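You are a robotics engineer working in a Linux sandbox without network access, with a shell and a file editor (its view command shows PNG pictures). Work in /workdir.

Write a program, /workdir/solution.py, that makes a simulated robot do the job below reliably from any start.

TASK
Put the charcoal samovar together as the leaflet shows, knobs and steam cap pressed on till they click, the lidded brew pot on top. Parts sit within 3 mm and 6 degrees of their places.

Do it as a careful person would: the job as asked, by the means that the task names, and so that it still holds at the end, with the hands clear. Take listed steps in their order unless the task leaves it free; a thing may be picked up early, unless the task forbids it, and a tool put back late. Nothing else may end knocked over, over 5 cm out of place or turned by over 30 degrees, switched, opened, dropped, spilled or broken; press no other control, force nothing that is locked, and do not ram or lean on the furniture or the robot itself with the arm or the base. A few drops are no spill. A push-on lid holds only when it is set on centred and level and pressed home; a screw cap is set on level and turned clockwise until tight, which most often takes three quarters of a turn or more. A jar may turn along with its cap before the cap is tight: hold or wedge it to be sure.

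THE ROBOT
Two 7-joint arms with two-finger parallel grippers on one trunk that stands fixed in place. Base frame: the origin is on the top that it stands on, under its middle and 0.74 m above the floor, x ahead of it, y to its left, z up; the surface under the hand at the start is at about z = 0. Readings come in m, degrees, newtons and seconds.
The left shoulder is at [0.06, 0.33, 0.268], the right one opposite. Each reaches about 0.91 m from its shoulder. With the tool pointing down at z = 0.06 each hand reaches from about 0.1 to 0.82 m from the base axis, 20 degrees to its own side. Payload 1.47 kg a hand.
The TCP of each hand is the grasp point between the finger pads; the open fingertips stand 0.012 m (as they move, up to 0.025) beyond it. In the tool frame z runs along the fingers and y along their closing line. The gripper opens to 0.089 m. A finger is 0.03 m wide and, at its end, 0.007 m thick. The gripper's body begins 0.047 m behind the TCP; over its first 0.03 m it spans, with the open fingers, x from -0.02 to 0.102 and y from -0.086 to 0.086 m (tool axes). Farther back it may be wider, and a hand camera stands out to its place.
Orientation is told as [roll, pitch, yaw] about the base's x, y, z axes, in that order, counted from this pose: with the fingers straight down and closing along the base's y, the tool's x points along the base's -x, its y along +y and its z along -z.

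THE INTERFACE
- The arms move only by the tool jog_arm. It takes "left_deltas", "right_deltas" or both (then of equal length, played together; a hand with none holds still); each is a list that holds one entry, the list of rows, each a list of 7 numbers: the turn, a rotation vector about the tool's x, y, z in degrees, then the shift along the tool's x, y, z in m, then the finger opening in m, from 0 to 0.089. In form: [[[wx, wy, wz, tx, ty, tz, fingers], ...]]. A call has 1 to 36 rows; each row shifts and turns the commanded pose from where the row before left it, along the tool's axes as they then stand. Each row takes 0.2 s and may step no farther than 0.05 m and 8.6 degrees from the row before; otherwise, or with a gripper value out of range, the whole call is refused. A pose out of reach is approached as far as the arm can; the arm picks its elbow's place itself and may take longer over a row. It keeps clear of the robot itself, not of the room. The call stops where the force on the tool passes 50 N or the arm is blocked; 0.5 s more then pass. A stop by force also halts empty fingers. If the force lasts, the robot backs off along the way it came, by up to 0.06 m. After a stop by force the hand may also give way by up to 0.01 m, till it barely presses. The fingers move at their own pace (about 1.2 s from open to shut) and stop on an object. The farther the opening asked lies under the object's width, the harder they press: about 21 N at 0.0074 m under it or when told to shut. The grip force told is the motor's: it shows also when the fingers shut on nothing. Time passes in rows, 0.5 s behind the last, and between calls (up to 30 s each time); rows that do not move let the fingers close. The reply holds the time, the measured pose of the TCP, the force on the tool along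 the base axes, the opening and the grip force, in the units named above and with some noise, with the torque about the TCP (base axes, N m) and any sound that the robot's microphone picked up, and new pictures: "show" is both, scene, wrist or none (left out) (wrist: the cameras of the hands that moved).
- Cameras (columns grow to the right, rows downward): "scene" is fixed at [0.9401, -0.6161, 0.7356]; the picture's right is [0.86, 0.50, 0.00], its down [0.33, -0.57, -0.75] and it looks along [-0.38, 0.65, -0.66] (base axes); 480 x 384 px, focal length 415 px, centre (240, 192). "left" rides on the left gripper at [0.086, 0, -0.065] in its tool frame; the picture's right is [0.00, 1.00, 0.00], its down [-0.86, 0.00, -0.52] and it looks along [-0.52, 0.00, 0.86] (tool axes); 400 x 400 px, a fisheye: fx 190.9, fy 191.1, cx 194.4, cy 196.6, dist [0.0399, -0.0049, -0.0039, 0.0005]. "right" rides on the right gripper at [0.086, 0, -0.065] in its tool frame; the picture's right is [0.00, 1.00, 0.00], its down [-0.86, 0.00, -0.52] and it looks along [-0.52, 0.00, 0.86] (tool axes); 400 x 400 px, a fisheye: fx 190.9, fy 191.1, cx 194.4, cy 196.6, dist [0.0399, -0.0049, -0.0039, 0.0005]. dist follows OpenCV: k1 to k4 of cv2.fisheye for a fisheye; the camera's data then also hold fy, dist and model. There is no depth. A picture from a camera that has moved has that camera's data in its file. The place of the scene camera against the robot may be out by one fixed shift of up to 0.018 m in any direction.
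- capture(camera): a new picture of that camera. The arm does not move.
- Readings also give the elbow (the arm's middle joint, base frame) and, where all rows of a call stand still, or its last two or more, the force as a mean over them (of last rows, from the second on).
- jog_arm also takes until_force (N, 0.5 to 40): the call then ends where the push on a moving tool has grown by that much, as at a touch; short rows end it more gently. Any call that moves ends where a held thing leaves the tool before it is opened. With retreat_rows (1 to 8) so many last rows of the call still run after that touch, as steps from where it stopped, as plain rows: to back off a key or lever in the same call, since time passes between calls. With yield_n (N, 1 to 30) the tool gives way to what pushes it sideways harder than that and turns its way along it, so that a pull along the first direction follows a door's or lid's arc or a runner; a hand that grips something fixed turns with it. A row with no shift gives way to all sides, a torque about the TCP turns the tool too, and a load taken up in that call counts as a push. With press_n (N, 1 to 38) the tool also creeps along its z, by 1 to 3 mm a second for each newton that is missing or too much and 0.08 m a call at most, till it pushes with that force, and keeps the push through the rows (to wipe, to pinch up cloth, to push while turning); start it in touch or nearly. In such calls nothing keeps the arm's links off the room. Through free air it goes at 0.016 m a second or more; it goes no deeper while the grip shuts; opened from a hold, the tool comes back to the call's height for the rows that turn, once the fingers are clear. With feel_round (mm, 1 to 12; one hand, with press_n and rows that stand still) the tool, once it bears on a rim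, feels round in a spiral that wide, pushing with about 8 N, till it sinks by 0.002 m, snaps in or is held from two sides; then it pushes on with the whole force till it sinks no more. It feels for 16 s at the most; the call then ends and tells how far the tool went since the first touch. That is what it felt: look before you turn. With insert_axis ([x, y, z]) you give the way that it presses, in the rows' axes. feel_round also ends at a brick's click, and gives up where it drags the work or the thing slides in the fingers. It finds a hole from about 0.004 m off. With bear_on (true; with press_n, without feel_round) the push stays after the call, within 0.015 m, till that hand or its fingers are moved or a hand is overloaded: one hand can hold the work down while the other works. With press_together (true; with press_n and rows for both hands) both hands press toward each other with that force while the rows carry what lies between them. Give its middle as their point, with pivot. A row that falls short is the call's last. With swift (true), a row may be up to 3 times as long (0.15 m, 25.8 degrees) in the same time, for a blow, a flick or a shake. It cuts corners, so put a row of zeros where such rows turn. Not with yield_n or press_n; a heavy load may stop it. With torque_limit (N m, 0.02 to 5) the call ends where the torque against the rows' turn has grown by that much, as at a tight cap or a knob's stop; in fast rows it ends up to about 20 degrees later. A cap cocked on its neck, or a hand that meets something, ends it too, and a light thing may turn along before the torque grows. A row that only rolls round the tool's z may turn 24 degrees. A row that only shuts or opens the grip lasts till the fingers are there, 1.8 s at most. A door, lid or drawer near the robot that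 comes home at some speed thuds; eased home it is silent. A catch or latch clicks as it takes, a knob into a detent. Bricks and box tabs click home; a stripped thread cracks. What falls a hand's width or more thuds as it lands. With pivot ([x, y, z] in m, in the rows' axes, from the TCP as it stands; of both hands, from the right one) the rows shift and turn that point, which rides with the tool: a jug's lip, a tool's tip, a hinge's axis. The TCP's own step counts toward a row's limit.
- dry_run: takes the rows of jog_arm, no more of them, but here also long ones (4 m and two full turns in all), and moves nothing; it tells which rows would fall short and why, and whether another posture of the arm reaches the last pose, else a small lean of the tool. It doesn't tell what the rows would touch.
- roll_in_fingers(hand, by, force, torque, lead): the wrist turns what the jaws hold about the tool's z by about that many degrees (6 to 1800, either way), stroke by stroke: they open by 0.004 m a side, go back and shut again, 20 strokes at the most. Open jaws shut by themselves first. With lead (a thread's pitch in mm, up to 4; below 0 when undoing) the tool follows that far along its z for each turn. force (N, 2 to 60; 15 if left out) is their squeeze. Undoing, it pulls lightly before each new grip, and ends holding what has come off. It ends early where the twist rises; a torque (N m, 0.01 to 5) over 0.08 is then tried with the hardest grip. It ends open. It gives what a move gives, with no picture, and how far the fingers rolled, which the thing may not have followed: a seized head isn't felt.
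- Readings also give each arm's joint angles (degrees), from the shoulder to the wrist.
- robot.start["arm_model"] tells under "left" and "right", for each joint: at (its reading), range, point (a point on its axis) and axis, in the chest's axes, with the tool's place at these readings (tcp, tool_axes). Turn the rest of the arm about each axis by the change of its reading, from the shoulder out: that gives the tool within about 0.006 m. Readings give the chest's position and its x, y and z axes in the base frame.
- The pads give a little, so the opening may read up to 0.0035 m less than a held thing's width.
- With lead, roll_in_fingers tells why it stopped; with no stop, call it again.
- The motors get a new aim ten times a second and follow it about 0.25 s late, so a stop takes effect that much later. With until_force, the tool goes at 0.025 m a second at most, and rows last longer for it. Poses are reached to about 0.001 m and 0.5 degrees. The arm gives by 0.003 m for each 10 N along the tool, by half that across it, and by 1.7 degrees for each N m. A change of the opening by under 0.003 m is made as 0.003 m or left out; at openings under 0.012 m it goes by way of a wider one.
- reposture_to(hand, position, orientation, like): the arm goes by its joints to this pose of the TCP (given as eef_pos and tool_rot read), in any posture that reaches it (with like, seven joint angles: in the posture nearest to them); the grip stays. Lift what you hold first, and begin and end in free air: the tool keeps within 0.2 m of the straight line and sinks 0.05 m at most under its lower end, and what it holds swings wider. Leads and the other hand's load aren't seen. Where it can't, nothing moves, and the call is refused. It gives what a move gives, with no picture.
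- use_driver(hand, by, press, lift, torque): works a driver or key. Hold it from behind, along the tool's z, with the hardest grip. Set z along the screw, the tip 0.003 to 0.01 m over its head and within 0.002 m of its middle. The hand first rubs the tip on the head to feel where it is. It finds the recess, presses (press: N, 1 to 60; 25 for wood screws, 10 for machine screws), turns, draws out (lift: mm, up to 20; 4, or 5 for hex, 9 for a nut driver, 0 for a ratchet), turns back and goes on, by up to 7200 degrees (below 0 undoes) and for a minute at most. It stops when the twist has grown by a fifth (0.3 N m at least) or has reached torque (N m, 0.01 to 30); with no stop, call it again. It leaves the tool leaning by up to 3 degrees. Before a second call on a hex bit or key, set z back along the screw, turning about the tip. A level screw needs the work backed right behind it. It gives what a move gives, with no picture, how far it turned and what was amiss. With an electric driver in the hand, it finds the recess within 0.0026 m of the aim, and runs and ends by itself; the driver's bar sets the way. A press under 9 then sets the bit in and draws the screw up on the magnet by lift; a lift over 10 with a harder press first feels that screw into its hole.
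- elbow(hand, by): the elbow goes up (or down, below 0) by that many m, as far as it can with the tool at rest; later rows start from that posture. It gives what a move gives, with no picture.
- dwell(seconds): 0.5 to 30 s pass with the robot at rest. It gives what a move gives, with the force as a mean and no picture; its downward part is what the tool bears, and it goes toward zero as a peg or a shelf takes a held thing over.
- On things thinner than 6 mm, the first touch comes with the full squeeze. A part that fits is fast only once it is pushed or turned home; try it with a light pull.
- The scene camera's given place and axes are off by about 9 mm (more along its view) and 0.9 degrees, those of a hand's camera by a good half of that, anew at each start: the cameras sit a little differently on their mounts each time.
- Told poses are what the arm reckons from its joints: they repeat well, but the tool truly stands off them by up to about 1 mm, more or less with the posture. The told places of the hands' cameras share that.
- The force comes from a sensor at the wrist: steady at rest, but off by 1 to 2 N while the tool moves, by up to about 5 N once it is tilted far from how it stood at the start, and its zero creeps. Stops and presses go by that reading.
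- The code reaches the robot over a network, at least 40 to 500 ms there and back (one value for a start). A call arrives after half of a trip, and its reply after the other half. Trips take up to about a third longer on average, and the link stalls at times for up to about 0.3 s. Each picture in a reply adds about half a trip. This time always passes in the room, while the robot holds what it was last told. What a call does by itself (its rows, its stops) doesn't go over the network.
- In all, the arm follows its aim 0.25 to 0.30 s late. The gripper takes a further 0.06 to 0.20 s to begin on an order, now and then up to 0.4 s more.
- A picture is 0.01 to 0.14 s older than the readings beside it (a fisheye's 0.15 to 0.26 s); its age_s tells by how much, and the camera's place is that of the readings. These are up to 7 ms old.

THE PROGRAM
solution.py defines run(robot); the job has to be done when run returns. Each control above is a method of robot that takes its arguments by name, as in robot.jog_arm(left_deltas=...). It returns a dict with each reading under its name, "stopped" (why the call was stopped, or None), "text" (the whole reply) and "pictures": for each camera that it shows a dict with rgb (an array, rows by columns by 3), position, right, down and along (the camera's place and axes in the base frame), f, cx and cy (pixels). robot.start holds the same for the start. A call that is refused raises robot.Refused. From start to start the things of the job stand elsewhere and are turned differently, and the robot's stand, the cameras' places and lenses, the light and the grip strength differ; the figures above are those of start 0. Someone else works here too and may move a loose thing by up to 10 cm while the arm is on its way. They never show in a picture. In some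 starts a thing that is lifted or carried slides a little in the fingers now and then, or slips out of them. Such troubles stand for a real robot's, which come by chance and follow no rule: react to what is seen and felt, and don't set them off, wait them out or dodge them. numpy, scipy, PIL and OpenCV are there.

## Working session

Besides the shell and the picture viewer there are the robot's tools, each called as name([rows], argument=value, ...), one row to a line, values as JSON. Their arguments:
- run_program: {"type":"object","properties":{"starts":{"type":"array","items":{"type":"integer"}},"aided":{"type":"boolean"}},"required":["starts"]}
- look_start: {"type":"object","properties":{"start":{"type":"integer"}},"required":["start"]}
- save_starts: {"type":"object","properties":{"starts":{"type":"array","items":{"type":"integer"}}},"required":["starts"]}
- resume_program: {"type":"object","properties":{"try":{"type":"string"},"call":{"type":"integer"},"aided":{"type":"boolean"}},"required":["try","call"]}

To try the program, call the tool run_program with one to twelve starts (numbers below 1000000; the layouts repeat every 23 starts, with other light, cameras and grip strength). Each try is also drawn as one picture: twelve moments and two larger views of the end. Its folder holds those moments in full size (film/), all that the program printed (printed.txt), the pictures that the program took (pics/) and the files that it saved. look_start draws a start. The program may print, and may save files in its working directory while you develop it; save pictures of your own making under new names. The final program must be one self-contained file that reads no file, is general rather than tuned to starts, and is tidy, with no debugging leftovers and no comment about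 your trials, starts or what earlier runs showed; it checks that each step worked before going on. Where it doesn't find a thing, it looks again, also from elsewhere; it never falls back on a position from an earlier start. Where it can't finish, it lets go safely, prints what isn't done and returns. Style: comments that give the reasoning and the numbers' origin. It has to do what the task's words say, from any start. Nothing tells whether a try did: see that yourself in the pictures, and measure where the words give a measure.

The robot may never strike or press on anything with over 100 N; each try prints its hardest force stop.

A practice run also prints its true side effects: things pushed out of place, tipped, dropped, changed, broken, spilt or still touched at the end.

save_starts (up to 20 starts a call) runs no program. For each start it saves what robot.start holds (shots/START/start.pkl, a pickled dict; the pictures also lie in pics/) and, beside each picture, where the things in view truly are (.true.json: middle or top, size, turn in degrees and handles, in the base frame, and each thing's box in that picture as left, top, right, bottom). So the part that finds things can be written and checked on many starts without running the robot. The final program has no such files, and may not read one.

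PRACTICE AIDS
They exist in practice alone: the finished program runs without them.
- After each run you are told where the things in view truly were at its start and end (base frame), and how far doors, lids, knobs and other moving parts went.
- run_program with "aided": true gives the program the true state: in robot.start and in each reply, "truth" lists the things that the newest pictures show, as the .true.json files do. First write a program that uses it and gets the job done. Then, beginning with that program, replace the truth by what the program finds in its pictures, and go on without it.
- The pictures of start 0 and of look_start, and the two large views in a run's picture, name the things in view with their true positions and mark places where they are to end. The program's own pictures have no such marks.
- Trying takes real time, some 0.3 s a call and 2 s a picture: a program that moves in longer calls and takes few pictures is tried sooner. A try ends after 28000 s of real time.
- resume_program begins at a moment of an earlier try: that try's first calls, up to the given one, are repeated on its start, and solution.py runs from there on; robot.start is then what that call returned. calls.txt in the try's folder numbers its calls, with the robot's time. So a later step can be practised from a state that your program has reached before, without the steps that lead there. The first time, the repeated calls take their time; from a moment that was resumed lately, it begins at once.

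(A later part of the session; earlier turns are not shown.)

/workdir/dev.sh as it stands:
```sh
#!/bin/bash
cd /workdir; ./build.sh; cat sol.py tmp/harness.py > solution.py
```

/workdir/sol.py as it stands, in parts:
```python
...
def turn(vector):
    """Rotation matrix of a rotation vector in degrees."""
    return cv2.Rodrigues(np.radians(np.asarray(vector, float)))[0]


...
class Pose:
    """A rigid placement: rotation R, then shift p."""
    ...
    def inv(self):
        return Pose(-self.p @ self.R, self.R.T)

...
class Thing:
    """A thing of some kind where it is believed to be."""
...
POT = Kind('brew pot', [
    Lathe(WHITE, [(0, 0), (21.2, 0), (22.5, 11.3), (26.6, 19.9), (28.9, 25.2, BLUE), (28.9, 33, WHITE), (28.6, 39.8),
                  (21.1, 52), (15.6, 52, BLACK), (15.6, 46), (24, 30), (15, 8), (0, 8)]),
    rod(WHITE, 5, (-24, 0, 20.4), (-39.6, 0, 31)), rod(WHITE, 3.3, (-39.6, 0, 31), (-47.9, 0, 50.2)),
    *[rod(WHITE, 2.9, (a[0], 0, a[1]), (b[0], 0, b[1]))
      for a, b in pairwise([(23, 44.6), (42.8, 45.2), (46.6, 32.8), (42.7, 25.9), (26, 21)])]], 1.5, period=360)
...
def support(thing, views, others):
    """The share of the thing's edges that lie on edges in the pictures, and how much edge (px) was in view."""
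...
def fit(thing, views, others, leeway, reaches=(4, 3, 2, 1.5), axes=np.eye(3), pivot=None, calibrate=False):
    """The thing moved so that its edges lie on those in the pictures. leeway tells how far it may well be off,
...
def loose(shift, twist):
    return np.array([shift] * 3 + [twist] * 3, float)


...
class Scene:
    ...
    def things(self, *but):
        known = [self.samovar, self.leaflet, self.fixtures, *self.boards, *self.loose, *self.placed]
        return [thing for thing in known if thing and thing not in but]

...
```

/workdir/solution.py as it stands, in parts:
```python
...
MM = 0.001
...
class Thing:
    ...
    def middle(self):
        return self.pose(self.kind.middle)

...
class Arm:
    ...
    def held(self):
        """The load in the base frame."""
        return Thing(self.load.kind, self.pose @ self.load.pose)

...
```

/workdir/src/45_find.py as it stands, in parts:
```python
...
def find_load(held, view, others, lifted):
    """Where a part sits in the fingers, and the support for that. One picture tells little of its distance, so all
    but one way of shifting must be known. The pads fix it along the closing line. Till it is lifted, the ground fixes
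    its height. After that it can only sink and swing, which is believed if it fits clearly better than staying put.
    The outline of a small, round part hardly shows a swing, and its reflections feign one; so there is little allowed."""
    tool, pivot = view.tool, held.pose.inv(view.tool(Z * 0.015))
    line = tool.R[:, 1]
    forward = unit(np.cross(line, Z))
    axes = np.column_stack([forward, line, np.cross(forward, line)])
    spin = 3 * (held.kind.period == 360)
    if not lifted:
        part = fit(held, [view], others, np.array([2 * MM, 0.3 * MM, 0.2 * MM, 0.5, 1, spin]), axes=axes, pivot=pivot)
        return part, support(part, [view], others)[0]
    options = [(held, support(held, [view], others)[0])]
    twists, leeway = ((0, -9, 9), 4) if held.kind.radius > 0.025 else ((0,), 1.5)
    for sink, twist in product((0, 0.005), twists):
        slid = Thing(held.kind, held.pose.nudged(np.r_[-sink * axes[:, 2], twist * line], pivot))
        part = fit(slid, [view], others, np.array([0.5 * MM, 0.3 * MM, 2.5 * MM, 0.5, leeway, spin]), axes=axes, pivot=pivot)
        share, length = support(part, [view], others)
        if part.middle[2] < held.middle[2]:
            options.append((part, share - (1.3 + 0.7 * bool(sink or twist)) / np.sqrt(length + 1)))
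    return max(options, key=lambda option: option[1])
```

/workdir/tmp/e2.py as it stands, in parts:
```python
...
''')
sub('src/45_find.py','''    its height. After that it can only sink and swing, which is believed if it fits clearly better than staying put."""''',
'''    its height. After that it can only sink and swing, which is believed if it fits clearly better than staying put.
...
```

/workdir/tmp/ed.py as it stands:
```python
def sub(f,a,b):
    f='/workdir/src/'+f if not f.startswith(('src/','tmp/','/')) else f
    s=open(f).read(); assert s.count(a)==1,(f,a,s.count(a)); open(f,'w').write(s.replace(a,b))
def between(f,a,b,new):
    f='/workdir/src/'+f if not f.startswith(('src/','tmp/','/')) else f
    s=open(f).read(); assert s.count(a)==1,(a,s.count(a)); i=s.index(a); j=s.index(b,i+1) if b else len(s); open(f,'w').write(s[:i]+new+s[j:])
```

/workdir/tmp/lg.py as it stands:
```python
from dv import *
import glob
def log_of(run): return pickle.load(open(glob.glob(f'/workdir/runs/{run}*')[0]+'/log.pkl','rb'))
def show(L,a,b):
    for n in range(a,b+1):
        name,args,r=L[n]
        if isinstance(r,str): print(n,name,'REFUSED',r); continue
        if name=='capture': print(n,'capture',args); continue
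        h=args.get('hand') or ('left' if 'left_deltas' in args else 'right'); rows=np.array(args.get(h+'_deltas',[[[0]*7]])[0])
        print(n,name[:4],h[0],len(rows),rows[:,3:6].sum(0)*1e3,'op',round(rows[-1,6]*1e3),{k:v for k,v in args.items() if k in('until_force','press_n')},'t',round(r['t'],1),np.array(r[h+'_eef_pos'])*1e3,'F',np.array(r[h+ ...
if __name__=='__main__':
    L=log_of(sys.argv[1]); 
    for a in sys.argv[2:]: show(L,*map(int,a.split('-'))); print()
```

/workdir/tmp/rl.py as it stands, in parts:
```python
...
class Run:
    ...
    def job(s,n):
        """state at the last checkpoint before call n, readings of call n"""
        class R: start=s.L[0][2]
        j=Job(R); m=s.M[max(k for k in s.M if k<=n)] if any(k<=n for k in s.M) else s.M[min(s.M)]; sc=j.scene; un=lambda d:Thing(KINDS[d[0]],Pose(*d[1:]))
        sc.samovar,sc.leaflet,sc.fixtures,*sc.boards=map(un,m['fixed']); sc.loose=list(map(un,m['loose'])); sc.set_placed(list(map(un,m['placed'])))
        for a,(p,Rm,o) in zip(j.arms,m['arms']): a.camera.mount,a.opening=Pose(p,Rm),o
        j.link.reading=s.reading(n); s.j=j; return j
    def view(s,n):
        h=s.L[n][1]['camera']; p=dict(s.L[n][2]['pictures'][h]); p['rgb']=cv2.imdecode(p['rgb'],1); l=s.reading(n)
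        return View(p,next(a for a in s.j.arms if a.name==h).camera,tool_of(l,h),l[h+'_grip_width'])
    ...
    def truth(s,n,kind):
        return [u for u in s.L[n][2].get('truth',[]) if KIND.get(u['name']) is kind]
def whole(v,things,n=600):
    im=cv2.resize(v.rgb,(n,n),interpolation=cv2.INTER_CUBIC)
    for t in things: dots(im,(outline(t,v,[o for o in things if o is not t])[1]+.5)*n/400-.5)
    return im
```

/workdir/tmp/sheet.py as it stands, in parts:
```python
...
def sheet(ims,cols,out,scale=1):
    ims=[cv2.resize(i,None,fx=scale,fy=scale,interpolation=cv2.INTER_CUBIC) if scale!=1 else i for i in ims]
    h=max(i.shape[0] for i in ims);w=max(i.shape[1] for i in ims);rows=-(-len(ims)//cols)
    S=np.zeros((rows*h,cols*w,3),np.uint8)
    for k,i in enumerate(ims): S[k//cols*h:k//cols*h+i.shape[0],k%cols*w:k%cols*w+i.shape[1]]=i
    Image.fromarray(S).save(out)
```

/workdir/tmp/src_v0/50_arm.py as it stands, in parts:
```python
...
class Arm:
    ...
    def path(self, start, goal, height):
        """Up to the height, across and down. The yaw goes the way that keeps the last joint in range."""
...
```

View /workdir/runs/031_start75/film.png

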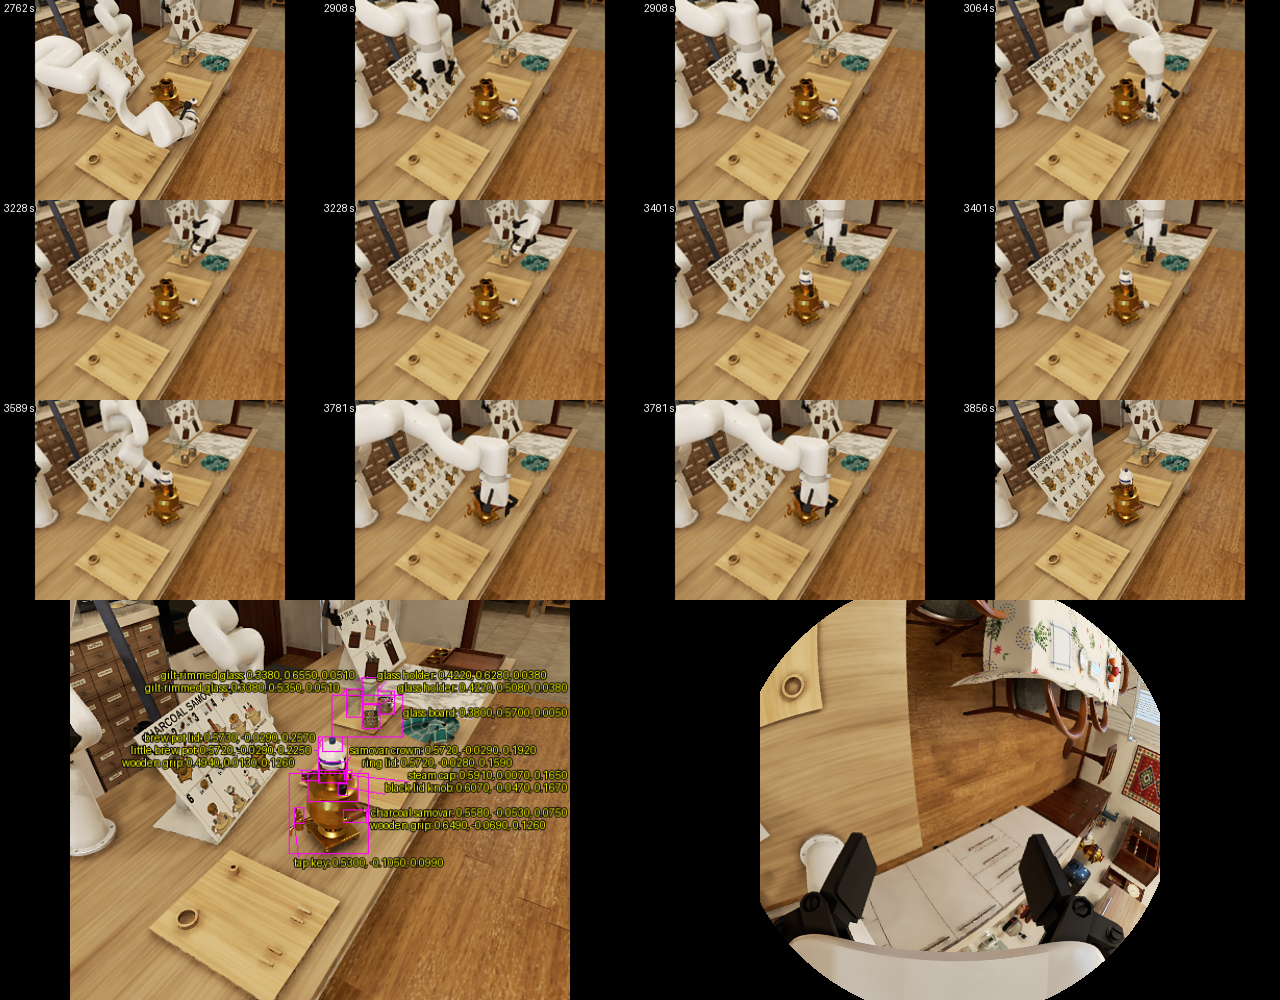

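```bash
cd /workdir; ls runs | tr '\n' ' '; for d in runs/0{1[6-9],2,3}*; do awk -v d=$d '/-- step/{k=$0; sub(/.*-- step [0-9]+ /,"",k)} / load share/ && !/moved \[ ?-?0\. +-?0\. +-?0\.\] \[/{print substr(d,6), k, $0}' $d/printed.txt 2>/dev/null; done | cut -c1-170 | grep -E "brew pot|crown|ring lid|flue|pot lid" | awk '{print}' | tail -70
```

```text
002_start1 004_start0 005_start13 006_start14 007_start14 008_start22 008_start5 008_start6 009_start11 010_start11 011_start16 011_start21 012_start0 012_start1 012_start13 012_start15 012_start19 012_start2 012_start3 012_start5 012_start7 012_start8 013_start11 014_start11 015_start0 016_start44 017_start39 018_start30 019_start25 019_start53 020_start10 020_start18 021_start26 021_start36 022_start28 022_start38 022_start46 022_start49 023_start46 024_start70 024_start77 024_start79 024_start87 024_start88 025_start73 025_start75 025_start79 025_start87 026_start78 027_start80 027_start81 028_start80 028_start81 029_start75 030_start75 031_start75 022_start28 ring lid [ 274   635s]   load share 0.34 moved [-0.7 -0.7  1.4] [ 0.7 -4.6  0.5] d[ 0.3  0.  -1.2] tilt 5.0/1 yaw-1.0
022_start28 crown [ 521  1212s]   load share 0.43 moved [-0.2  0.4 -0.2] [-0.2 -0.   0. ] d[ 0.9 -1.1 -0.1] tilt 0.2/0
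022_start28 brew pot [ 563  1310s]   load share 0.55 moved [-0.8  1.  -0.9] [0.4 0.4 0.4] d[ 2.  -1.4  0.8] tilt 0.4/1 yaw0.2
022_start28 brew pot [ 566  1316s]   load share 0.63 moved [-0.1  0.1  1. ] [-0.2  0.  -0.7] d[ 1.4 -1.3 -0. ] tilt 0.3/1 yaw0.9
022_start28 pot lid [ 601  1396s]   load share 0.51 moved [0.4 0.4 0.1] [-0.2  0.3 -0. ] d[ 1.2 -1.2 -0.6] tilt 0.9/1
022_start38 ring lid [ 262   560s]   load share 0.57 moved [-0.6  0.  -0.2] [ 0.1  0.  -0.2] d[ 0.2 -0.9 -0.3] yaw0.4
022_start38 ring lid [ 264   563s]   load share 0.54 moved [ 0.1 -0.3  0.1] [ 0.1 -0.   0.1] d[-0.3 -0.1  0.3] tilt 0.2/0 yaw0.4
022_start38 crown [ 442   922s]   load share 0.42 moved [ 0.6 -0.3  0. ] [ 0.3  0.3 -0. ] d[ 0.4 -0.1 -0.2] tilt 0.7/0
022_start38 crown [ 445   926s]   load share 0.45 moved [-0.1 -0.2 -0.5] [ 0.  -0.6  0. ] d[-0.3 -0.1 -0. ] tilt 0.4/1
022_start38 brew pot [ 481  1010s]   load share 0.43 moved [0.4 0.9 0.1] [ 0.6  0.2 -0.9] d[ 0.2 -0.5  0.4] tilt 0.6/0 yaw0.8
022_start38 brew pot [ 483  1014s]   load share 0.66 moved [ 0.3  0.8 -0.6] [0.1 0.  1.1] d[ 0.5 -1.6  0.6] tilt 0.2/0 yaw0.1
022_start46 ring lid [ 272   556s]   load share 0.70 moved [-1.7  0.3 -0.1] [-0.  -0.5 -0.2] d[ 1.1  0.4 -0.4] tilt 0.3/0 yaw-0.3
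022_start46 ring lid [ 274   559s]   load share 0.67 moved [0.2 0.2 0.2] [-0.   0.1 -0.1] d[ 0.8  0.  -0.6] tilt 0.2/0 yaw-0.2
022_start46 crown [ 519  1040s]   load share 0.51 moved [ 0.2 -0.4  0.5] [ 0.4 -0.8 -0. ] d[ 0.4 -0.  -0.8] tilt 0.9/0
022_start46 brew pot [ 553  1105s]   load share 0.66 moved [ 0.2 -0.8 -0.5] [-0.1 -0.  -0.4] d[ 0.6 -1.3 -0. ] yaw0.5
022_start49 flue [ 250   488s]   load share 0.58 moved [-0.4 -0.2 -0.3] [-0.1 -0.3  0. ] d[1.2 0.5 0.1] tilt 0.3/1
022_start49 ring lid [ 290   571s]   load share 0.59 moved [-0.2 -0.9 -0.6] [ 0.9 -0.1 -0.1] d[-0.  -0.2  0.2] tilt 1.2/1 yaw-0.3
022_start49 brew pot [ 574  1167s]   load share 0.67 moved [-1.1 -0.4 -0.7] [-0.1  0.2 -0.2] d[-1.7  0.4  1. ] tilt 0.1/0 yaw0.1
022_start49 brew pot [ 576  1171s]   load share 0.67 moved [-0.1  0.3  0.2] [ 0.1  0.1 -0.1] d[-2.3  0.5  0.9] tilt 0.2/0 yaw-0.4
022_start49 pot lid [ 611  1241s]   load share 0.37 moved [0.5 0.2 2.1] [-0.1 -0.1  0. ] d[ 0.6  1.1 -1.6] tilt 0.5/0
024_start70 flue [ 184   356s]   load share 0.75 moved [-0.7  0.  -0.3] [-0.1 -2.   0.1] d[-0.6 -1.1  0.3] tilt 177.9/180
024_start70 flue [ 210   401s]   load share 0.66 moved [0.8 0.1 0.8] [-0.1  0.5  0. ] d[-0.2  0.1 -1.2] tilt 179.5/180
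024_start70 flue [ 213   408s]   load share 0.52 moved [ 1.3 -0.1 -0.6] [-0.1  1.6  0. ] d[-1.3  0.9 -0.8] tilt 178.4/179
024_start70 ring lid [ 247   479s]   load share 0.64 moved [-0.1 -0.4  0.2] [ 0.3 -0.2 -0.5] d[ 0.8  1.1 -0.5] tilt 0.3/0 yaw0.1
024_start70 ring lid [ 249   482s]   load share 0.67 moved [-0.1 -0.2 -0.4] [-0.1  0.   0.1] d[ 0.2  1.4 -0.3] yaw-0.3
024_start70 crown [ 483   959s]   load share 0.54 moved [-0.6  0.2 -0.1] [0.  0.2 0. ] d[-0.4  1.   0.2] tilt 0.1/0
024_start70 crown [ 485   962s]   load share 0.58 moved [-0.7 -0.1 -0.1] [ 0.1 -0.2  0. ] d[ 0.5  1.4 -0.1] tilt 0.4/1
024_start70 brew pot [ 514  1023s]   load share 0.60 moved [-1.   0.7 -0.2] [ 0.2 -0.  -0.1] d[-0.7 -0.3  0.5] tilt 0.2/0 yaw-0.5
024_start70 brew pot [ 516  1027s]   load share 0.62 moved [-0.1  0.4 -0.1] [ 0.  -0.2 -0. ] d[0.3 0.4 0.2] tilt 0.3/0 yaw-0.5
024_start70 pot lid [ 553  1106s]   load share 0.42 moved [ 0.2 -0.3 -0.8] [0.1 0.  0. ] d[ 1.2 -0.6  0.9] tilt 0.2/0
024_start77 flue [ 203   474s]   load share 0.55 moved [1.9 0.6 1. ] [-0.4  2.6 -0. ] d[-2.2  0.3 -1.5] tilt 2.6/0
024_start77 ring lid [ 242   565s]   load share 0.56 moved [-0.5 -0.1 -0.4] [ 0.2 -0.6  0. ] d[1.2 0.5 0.6] tilt 0.6/0 yaw-0.3
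024_start77 crown [ 437   996s]   load share 0.49 moved [0.4 0.3 1.1] [-0.1 -0.7 -0. ] d[ 0.1 -0.7 -1.3] tilt 0.6/1
024_start77 crown [ 439  1000s]   load share 0.52 moved [ 0.3  0.1 -0.8] [-0.1  0.6 -0. ] d[ 0.1 -0.   0. ] tilt 0.4/1
024_start77 brew pot [ 475  1101s]   load share 0.72 moved [-0.3  0.8 -0.1] [0.5 0.3 0. ] d[ 0.7 -0.4  0.2] tilt 0.6/1 yaw0.0
024_start77 pot lid [ 512  1196s]   load share 0.53 moved [-0.  -0.4 -0.6] [ 0.3 -0.3 -0.1] d[-0.3 -0.9  0.6] tilt 0.4/2
024_start88 flue [ 201   445s]   load share 0.67 moved [ 1.5 -0.2  1. ] [-0.  -1.   0.1] d[ 0.1 -0.1 -0.5] tilt 1.3/179
024_start88 flue [ 233   510s]   load share 0.65 moved [ 0.8 -0.3  0.4] [0.1 0.5 0. ] d[ 0.2 -0.5 -0.1] tilt 0.7/180
024_start88 ring lid [ 274   614s]   load share 0.72 moved [ 0.2  0.5 -0. ] [ 0.1 -0.1  0. ] d[ 1.  -0.6 -0.1] tilt 0.2/0 yaw-0.2
024_start88 brew pot [ 640  1545s]   load share 0.58 moved [ 0.4 -1.   0.2] [-0.5 -0.4  0.2] d[ 0.1  1.3 -0.2] tilt 0.4/0 yaw-0.1
024_start88 brew pot [ 642  1549s]   load share 0.66 moved [-0.1 -0.8 -0.5] [ 0.1  0.2 -0.5] d[0.3 1.3 0.5] tilt 0.3/0 yaw0.4
024_start88 pot lid [ 679  1630s]   load share 0.41 moved [ 0.1 -0.4  0.1] [ 0.2 -0.  -0. ] d[-0.3  0.3 -0.7] tilt 0.2/0
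025_start75 flue [ 253   486s]   load share 0.48 moved [-0.1 -0.4  0.1] [ 0.3  0.2 -0. ] d[-1.1  1.3 -0.5] tilt 0.3/0
025_start75 flue [ 255   492s]   load share 0.36 moved [ 1.2 -0.1 -0.2] [-0.1  1.3 -0. ] d[ 0.2  0.9 -0.2] tilt 1.5/0
025_start75 ring lid [ 294   570s]   load share 0.71 moved [0.4 0.5 0.5] [-0.2 -0.3 -0.3] d[-0.5 -0.5  0.2] tilt 0.3/0 yaw0.3
025_start75 ring lid [ 297   574s]   load share 0.71 moved [ 0.4 -0.3 -0.6] [ 0.2  0.1 -0.1] d[-0.1 -1.4  0.7] tilt 0.3/0 yaw0.9
025_start75 crown [ 477   903s]   load share 0.63 moved [-0.6  0.5 -0.1] [-0.2 -0.3  0. ] d[-0.4 -0.2  0.7] tilt 0.2/0
025_start75 crown [ 480   907s]   load share 0.55 moved [-0.4  0.4  0.4] [-0.1  0.  -0. ] d[ 0.  -1.2  0.3] tilt 0.3/0
025_start75 brew pot [ 516   982s]   load share 0.67 moved [ 0.4  0.5 -0.1] [0.2 0.1 0.2] d[ 0.8 -1.   0.2] tilt 0.1/0 yaw0.4
025_start79 flue [ 195   393s]   load share 0.67 moved [ 0.1 -0.5 -0. ] [0.2 0.1 0. ] d[-0.5 -2.6  0.1] tilt 0.2/0
025_start79 flue [ 198   401s]   load share 0.41 moved [ 1.8 -0.3  1.3] [0.2 2.3 0. ] d[-0.4 -1.1 -1.5] tilt 2.4/0
025_start79 ring lid [ 232   469s]   load share 0.60 moved [-0.7 -0.6 -0.6] [0.7 0.  0.1] d[ 1.5  0.  -0.1] tilt 0.6/1 yaw1.4
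025_start79 crown [ 420   836s]   load share 0.54 moved [-0.2 -0.3  1. ] [ 0.2 -0.8 -0. ] d[ 0.3  1.  -0.1] tilt 0.8/1
025_start79 crown [ 423   840s]   load share 0.56 moved [ 0.2 -0.1 -0.5] [0.  0.5 0. ] d[ 1.1  0.  -0.4] tilt 0.4/1
025_start79 brew pot [ 459   922s]   load share 0.58 moved [ 1.4 -0.5 -0.2] [-0.5  0.3 -0.5] d[ 1.1 -0.1  0.3] tilt 0.6/0 yaw0.3
025_start79 pot lid [ 502  1006s]   load share 0.49 moved [ 0.2 -0.   0.7] [-0.  0. -0.] d[ 0.4 -0.8 -0.8] tilt 0.1/0
025_start87 flue [ 285   598s]   load share 0.60 moved [-0.   0.9  0. ] [-0.3 -0.   0. ] d[-1.2  0.9 -0.2] tilt 0.3/0
025_start87 flue [ 287   604s]   load share 0.36 moved [ 0.   0.3 -0.2] [ 0.1  0.  -0. ] d[-0.7  0.9  0.4] tilt 0.2/0
026_start78 flue [ 686  1522s]   load share 0.70 moved [-0.2 -0.4 -0.4] [ 0.2 -0.2 -0. ] d[-0.4 -0.6  0.1] tilt 0.3/0
028_start80 flue [ 216   425s]   load share 0.63 moved [-0.3 -1.1 -0.1] [ 0.5 -0.1 -0. ] d[-0.4 -0.5 -0. ] tilt 0.6/1
028_start80 ring lid [ 259   518s]   load share 0.71 moved [ 0.4 -0.8 -0. ] [ 0.8 -0.1  1.1] d[ 0.4 -0.2 -0.1] tilt 1.1/1 yaw-0.6
028_start81 flue [ 203   449s]   load share 0.52 moved [ 0.2  0.1 -0.5] [0.1 0.4 0. ] d[-0.7  0.3  0.7] tilt 0.3/0
028_start81 flue [ 205   456s]   load share 0.35 moved [2.  0.1 0.6] [0.1 2.5 0. ] d[ 1.   1.8 -1.1] tilt 2.5/0
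028_start81 ring lid [ 245   555s]   load share 0.44 moved [ 0.1  0.4 -1.8] [-0.4  0.8  0.5] d[-0.3  0.1  1.7] tilt 1.0/0 yaw-0.7
029_start75 crown [1070  2221s]   load share 0.77 moved [-0.3  0.  -0.4] [ 0.  -0.1  0. ] d[ 0.2  0.6 -0.3] tilt 85.4/86
029_start75 crown [1101  2286s]   load share 0.67 moved [-2.2 -0.3  3.1] [0.1 0.8 0.1] d[-0.1 -0.4 -0.1] tilt 0.7/1
030_start75 brew pot [1412  3088s]   load share 0.44 moved [0.3 0.  1.1] [-0.1 -0.2 -0.1] d[ 0.  -0.4  0.6] tilt 90.1/90 yaw-0.2
030_start75 brew pot [1442  3159s]   load share 0.54 moved [ 0.5 -0.   1.2] [-0.   1.7 -0.3] d[ 1.  -2.1  1. ] tilt 91.4/89 yaw2.4
031_start75 brew pot [1501  3284s]   load share 0.39 moved [ 0.3 -0.1  6.8] [ 0.  11.9 -1.4] d[-0.1  0.3 -7. ] tilt 12.0/0 yaw1.7
031_start75 pot lid [1603  3589s]   load share 0.51 moved [ 0.3 -0.4  0.1] [ 0.   0.4 -0. ] d[ 0.1 -0.2 -0.3] tilt 85.0/85
```

```bash
cd /workdir; cat tmp/sl.py | head -60
```

```text
"""where all slips so far happened"""
from lg import *
for d in sorted(glob.glob('/workdir/runs/0[12]*/log.pkl')):
    L=pickle.load(open(d,'rb')); took=None
    for n,(name,a,r) in enumerate(L):
        if isinstance(r,str) or name in('capture','start'): continue
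        h=a.get('hand') or ('left' if 'left_deltas' in a else 'right'); w=r[h+'_grip_width']; p=np.array(r[h+'_eef_pos'])
        if name=='jog_arm':
            op=a[h+'_deltas'][0][-1][6]
            if op>0: took=None
            elif took is None and w>.004: took=(p,r['t'],w); last=p; path=0; continue
        if took:
            path+=np.linalg.norm(p-last); last=p
            if w<took[2]-.0035: print(d.split('/')[-2],n,name,'w %.0f'%(took[2]*1e3),'after %.1fs path %.0f mm'%(r['t']-took[1],path*1e3),'at',p*1e3,r.get('heard') or '',str(r['stopped'])[:60]); took=None
```

```bash
cd /workdir; cat tmp/dd.py | head -40; ls tmp/*.py | tr '\n' ' '; cat > tmp/x4.py <<'E'
from rl import *
np.set_printoptions(precision=2,suppress=True,linewidth=200)
r=Run('031_start75'); j=r.job(1501); sc=j.scene; sc.loose=[p for p in sc.loose if p.kind is not POT]; ims=[]
for n in (1494,1498,1501):
    while r.L[n][0]!='capture': n-=1
    v=r.view(n); u=r.truth(n,POT)[0]
    t=Thing(POT,Pose(np.array(u['centre'])-POT.middle,turn(Z*u['yaw'])))
    print(n,u,support(t,[v],sc.things()), v.tool.inv(t.middle)*1e3)
    for k in range(3):
        t2=fit(t,[v],sc.things(),loose(0.001,1)); print('   ',(t2.middle-t.middle)*1e3,support(t2,[v],sc.things())); t=t2
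    ims+=[whole(v,[],750)[200:700,125:625],whole(v,[t],750)[200:700,125:625]]
sheet(ims[::2]+ims[1::2],3,'tmp/a.png')
E
./py tmp/x4.py
```

```text
"""dataset access on top of sol kinds"""
from dv import *
import glob,re
def runs(): return {int(re.search(r'start(\d+)',d).group(1)):d for d in sorted(glob.glob('/workdir/runs/01[12]_start*'))}
def load(st): return pickle.load(open(runs()[st]+'/shots.pkl','rb'))
MOUNT=pickle.load(open('/workdir/tmp/mounts.pkl','rb'))
KIND={'ring lid':LID,'samovar crown':CROWN,'brew pot lid':POT_LID,'little brew pot':POT,'wooden grip':GRIP,'copper flue':FLUE,'steam cap':CAP,'black lid knob':KNOB,'tap key':KEY,'charcoal samovar':SAMOVAR,'samovar leaflet':LEAFLET,'polishing board':BOARD,'drying board':BOARD}
def tool_of(l,h): return Pose(l[h+'_eef_pos'],Rotation.from_euler('xyz',l[h+'_tool_rot'],degrees=True).as_matrix()@DOWN)
def tpose(t):
    R=turn(Z*t['yaw'])
    if t['name']=='wooden grip': return Pose(t['centre'],R@turn(X*90))
    if t['name']=='charcoal samovar': return Pose([*t['centre'][:2],0],R)@Pose([0,.0284,0])
    P=Pose([*t['centre'][:2],round(t['centre'][2]-t['size'][2]/2,2 if t['centre'][2]<.075 else 4)],R)
    return P
def views_of(S,cams,tag,hand=None):
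    return [View(r['pictures'][h],cams[h],tool_of(l,h),l[h+'_grip_width']) for t,h,r,l in S if t==tag and hand in(None,h)]
def cams_of(st=None):
    c={h:Camera() for h in('left','right')}
    if st is not None:
        for h in c: c[h].mount=mount6(MOUNT[st][h])
    return c
def truth_of(S,tag,hand=None):
    T={}
    for t,h,r,l in S:
        if t==tag and hand in(None,h):
            for n in {u['name'] for u in r['truth']}:
                L=[u for u in r['truth'] if u['name']==n]
                if len(L)>=len(T.get(n,[])): T[n]=L
    return T
def draw(v,things,centre,half,n=300):
    im,to=crop(v,centre,half,n)
    for t in things: dots(im,to(outline(t,v,[o for o in things if o is not t])[0]))
    return im
tmp/60_plan_028.py tmp/acc.py tmp/aided_assembly.py tmp/bd.py tmp/bd2.py tmp/bd3.py tmp/bd4.py tmp/c1.py tmp/c10.py tmp/c2.py tmp/c3.py tmp/c4.py tmp/c5.py tmp/c6.py tmp/c7.py tmp/c8.py tmp/c9.py tmp/collect.py tmp/d1.py tmp/dd.py tmp/ds.py tmp/e1.py tmp/e2.py tmp/e3.py tmp/ed.py tmp/g1.py tmp/h1.py tmp/h2.py tmp/h3.py tmp/h4.py tmp/h5.py tmp/h6.py tmp/harness.py tmp/k1.py tmp/k2.py tmp/k3.py tmp/lg.py tmp/list.py tmp/m_parts.py tmp/m_sam.py tmp/mv.py tmp/nf.py tmp/ortho.py tmp/p1.py tmp/p2.py tmp/pt.py tmp/q1.py tmp/q2.py tmp/q3.py tmp/q4.py tmp/rl.py tmp/rp.py tmp/s1.py tmp/s2.py tmp/s3.py tmp/sheet.py tmp/sl.py tmp/sol_027.py tmp/st.py tmp/t1.py tmp/t2.py tmp/t3.py tmp/t3b.py tmp/t4.py tmp/t5.py tmp/t6.py tmp/t7.py tmp/t8.py tmp/t9.py tmp/te.py tmp/u1.py tmp/u2.py tmp/u3.py tmp/u4.py tmp/u5.py tmp/u6.py tmp/u7.py tmp/u8.py tmp/v1.py tmp/v10.py tmp/v11.py tmp/v2.py tmp/v3.py tmp/v4.py tmp/v5.py tmp/v6.py tmp/v7.py tmp/v8.py tmp/v9.py tmp/w1.py tmp/w2.py tmp/w3.py tmp/x1.py tmp/x2.py tmp/x3.py tmp/y1.py tmp/y2.py tmp/y3.py 1493 {'name': 'little brew pot', 'centre':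 [0.587, 0.265, 0.036], 'size': [0.102, 0.058, 0.052], 'yaw': 113.0, 'tilt': 0, 'foot_top_z': [0.01, 0.062]} (np.float64(0.5807232226923709), np.float64(549.6721542911849)) [-0.43  0.32 16.  ]
    [-0.28 -0.42  0.15] (np.float64(0.7260496294929171), np.float64(551.1388953621795))
    [-0.   -0.01  0.01] (np.float64(0.7260911136186383), np.float64(551.1327283538546))
    [-0. -0.  0.] (np.float64(0.7257221426238838), np.float64(551.1298658421629))
1498 {'name': 'little brew pot', 'centre': [0.57, -0.026, 0.255], 'size': [0.102, 0.058, 0.052], 'yaw': -30.0, 'tilt': 0, 'foot_top_z': [0.229, 0.281]} (np.float64(0.4268907849076152), np.float64(553.438663374102)) [ 0.09  0.16 15.8 ]
    [ 0.26 -0.85  0.35] (np.float64(0.7339753119483727), np.float64(558.721071403238))
    [ 0. -0.  0.] (np.float64(0.7360541014460321), np.float64(557.2001789853746))
    [ 0. -0. -0.] (np.float64(0.7353784646074994), np.float64(558.6953443383281))
1501 {'name': 'little brew pot', 'centre': [0.571, -0.029, 0.241], 'size': [0.102, 0.058, 0.052], 'yaw': -30.0, 'tilt': 0, 'foot_top_z': [0.214, 0.267]} (np.float64(0.4411378293046298), np.float64(548.6890934232738)) [-0.24  0.36 15.7 ]
    [ 0.15 -0.87  0.07] (np.float64(0.735720949286029), np.float64(558.7057509262838))
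    [ 0.01  0.01 -0.  ] (np.float64(0.7376992685413383), np.float64(558.6666732941023))
    [ 0. -0. -0.] (np.float64(0.7382504023131381), np.float64(558.661452193306))
```

View /workdir/tmp/a.png

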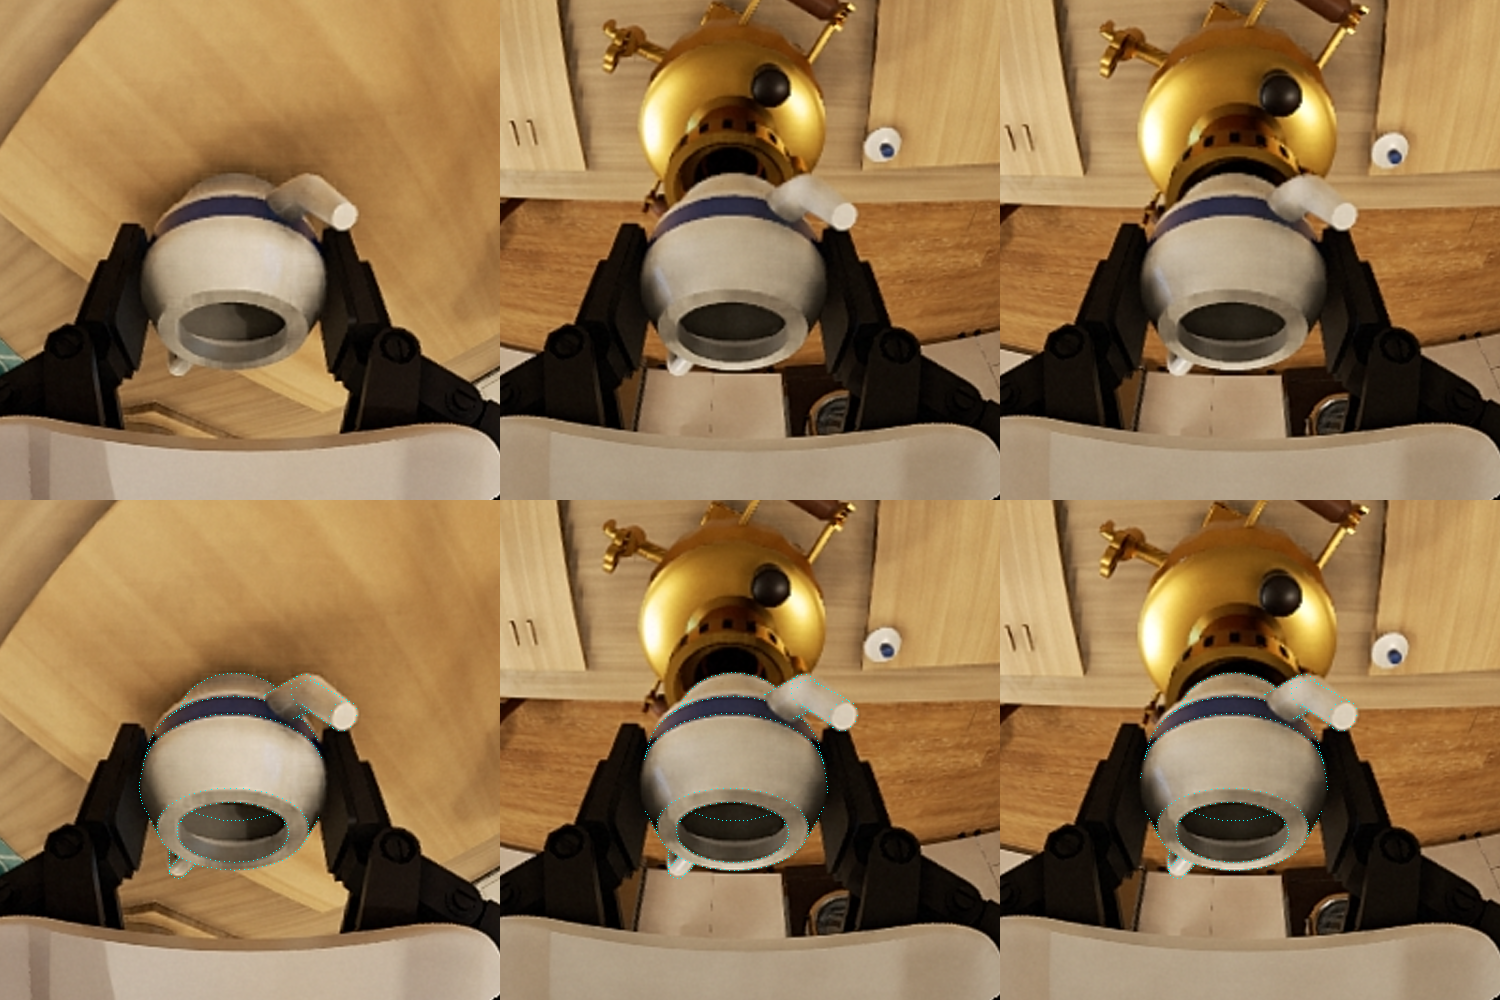

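```bash
cd /workdir; python3 - <<'E'
import sys; sys.path.insert(0,'tmp')
from ed import *
sub('src/45_find.py',"""        if part.middle[2] < held.middle[2]:
            options.append((part, share - (1.3 + 0.7 * bool(sink or twist)) / np.sqrt(length + 1)))
    return max(options, key=lambda option: option[1])""","""        options.append((part, share - (1.3 + 0.7 * bool(sink or twist)) / np.sqrt(length + 1)))
    best = max(options, key=lambda option: option[1])
    return best if best[0].middle[2] < held.middle[2] + MM else options[0]""")
E
./dev.sh
tail -2 solution.py
```

```text
            _pickle.dump(_spy.log, open('log.pkl', 'wb'))
            _pickle.dump(_marks, open('marks.pkl', 'wb'))
```

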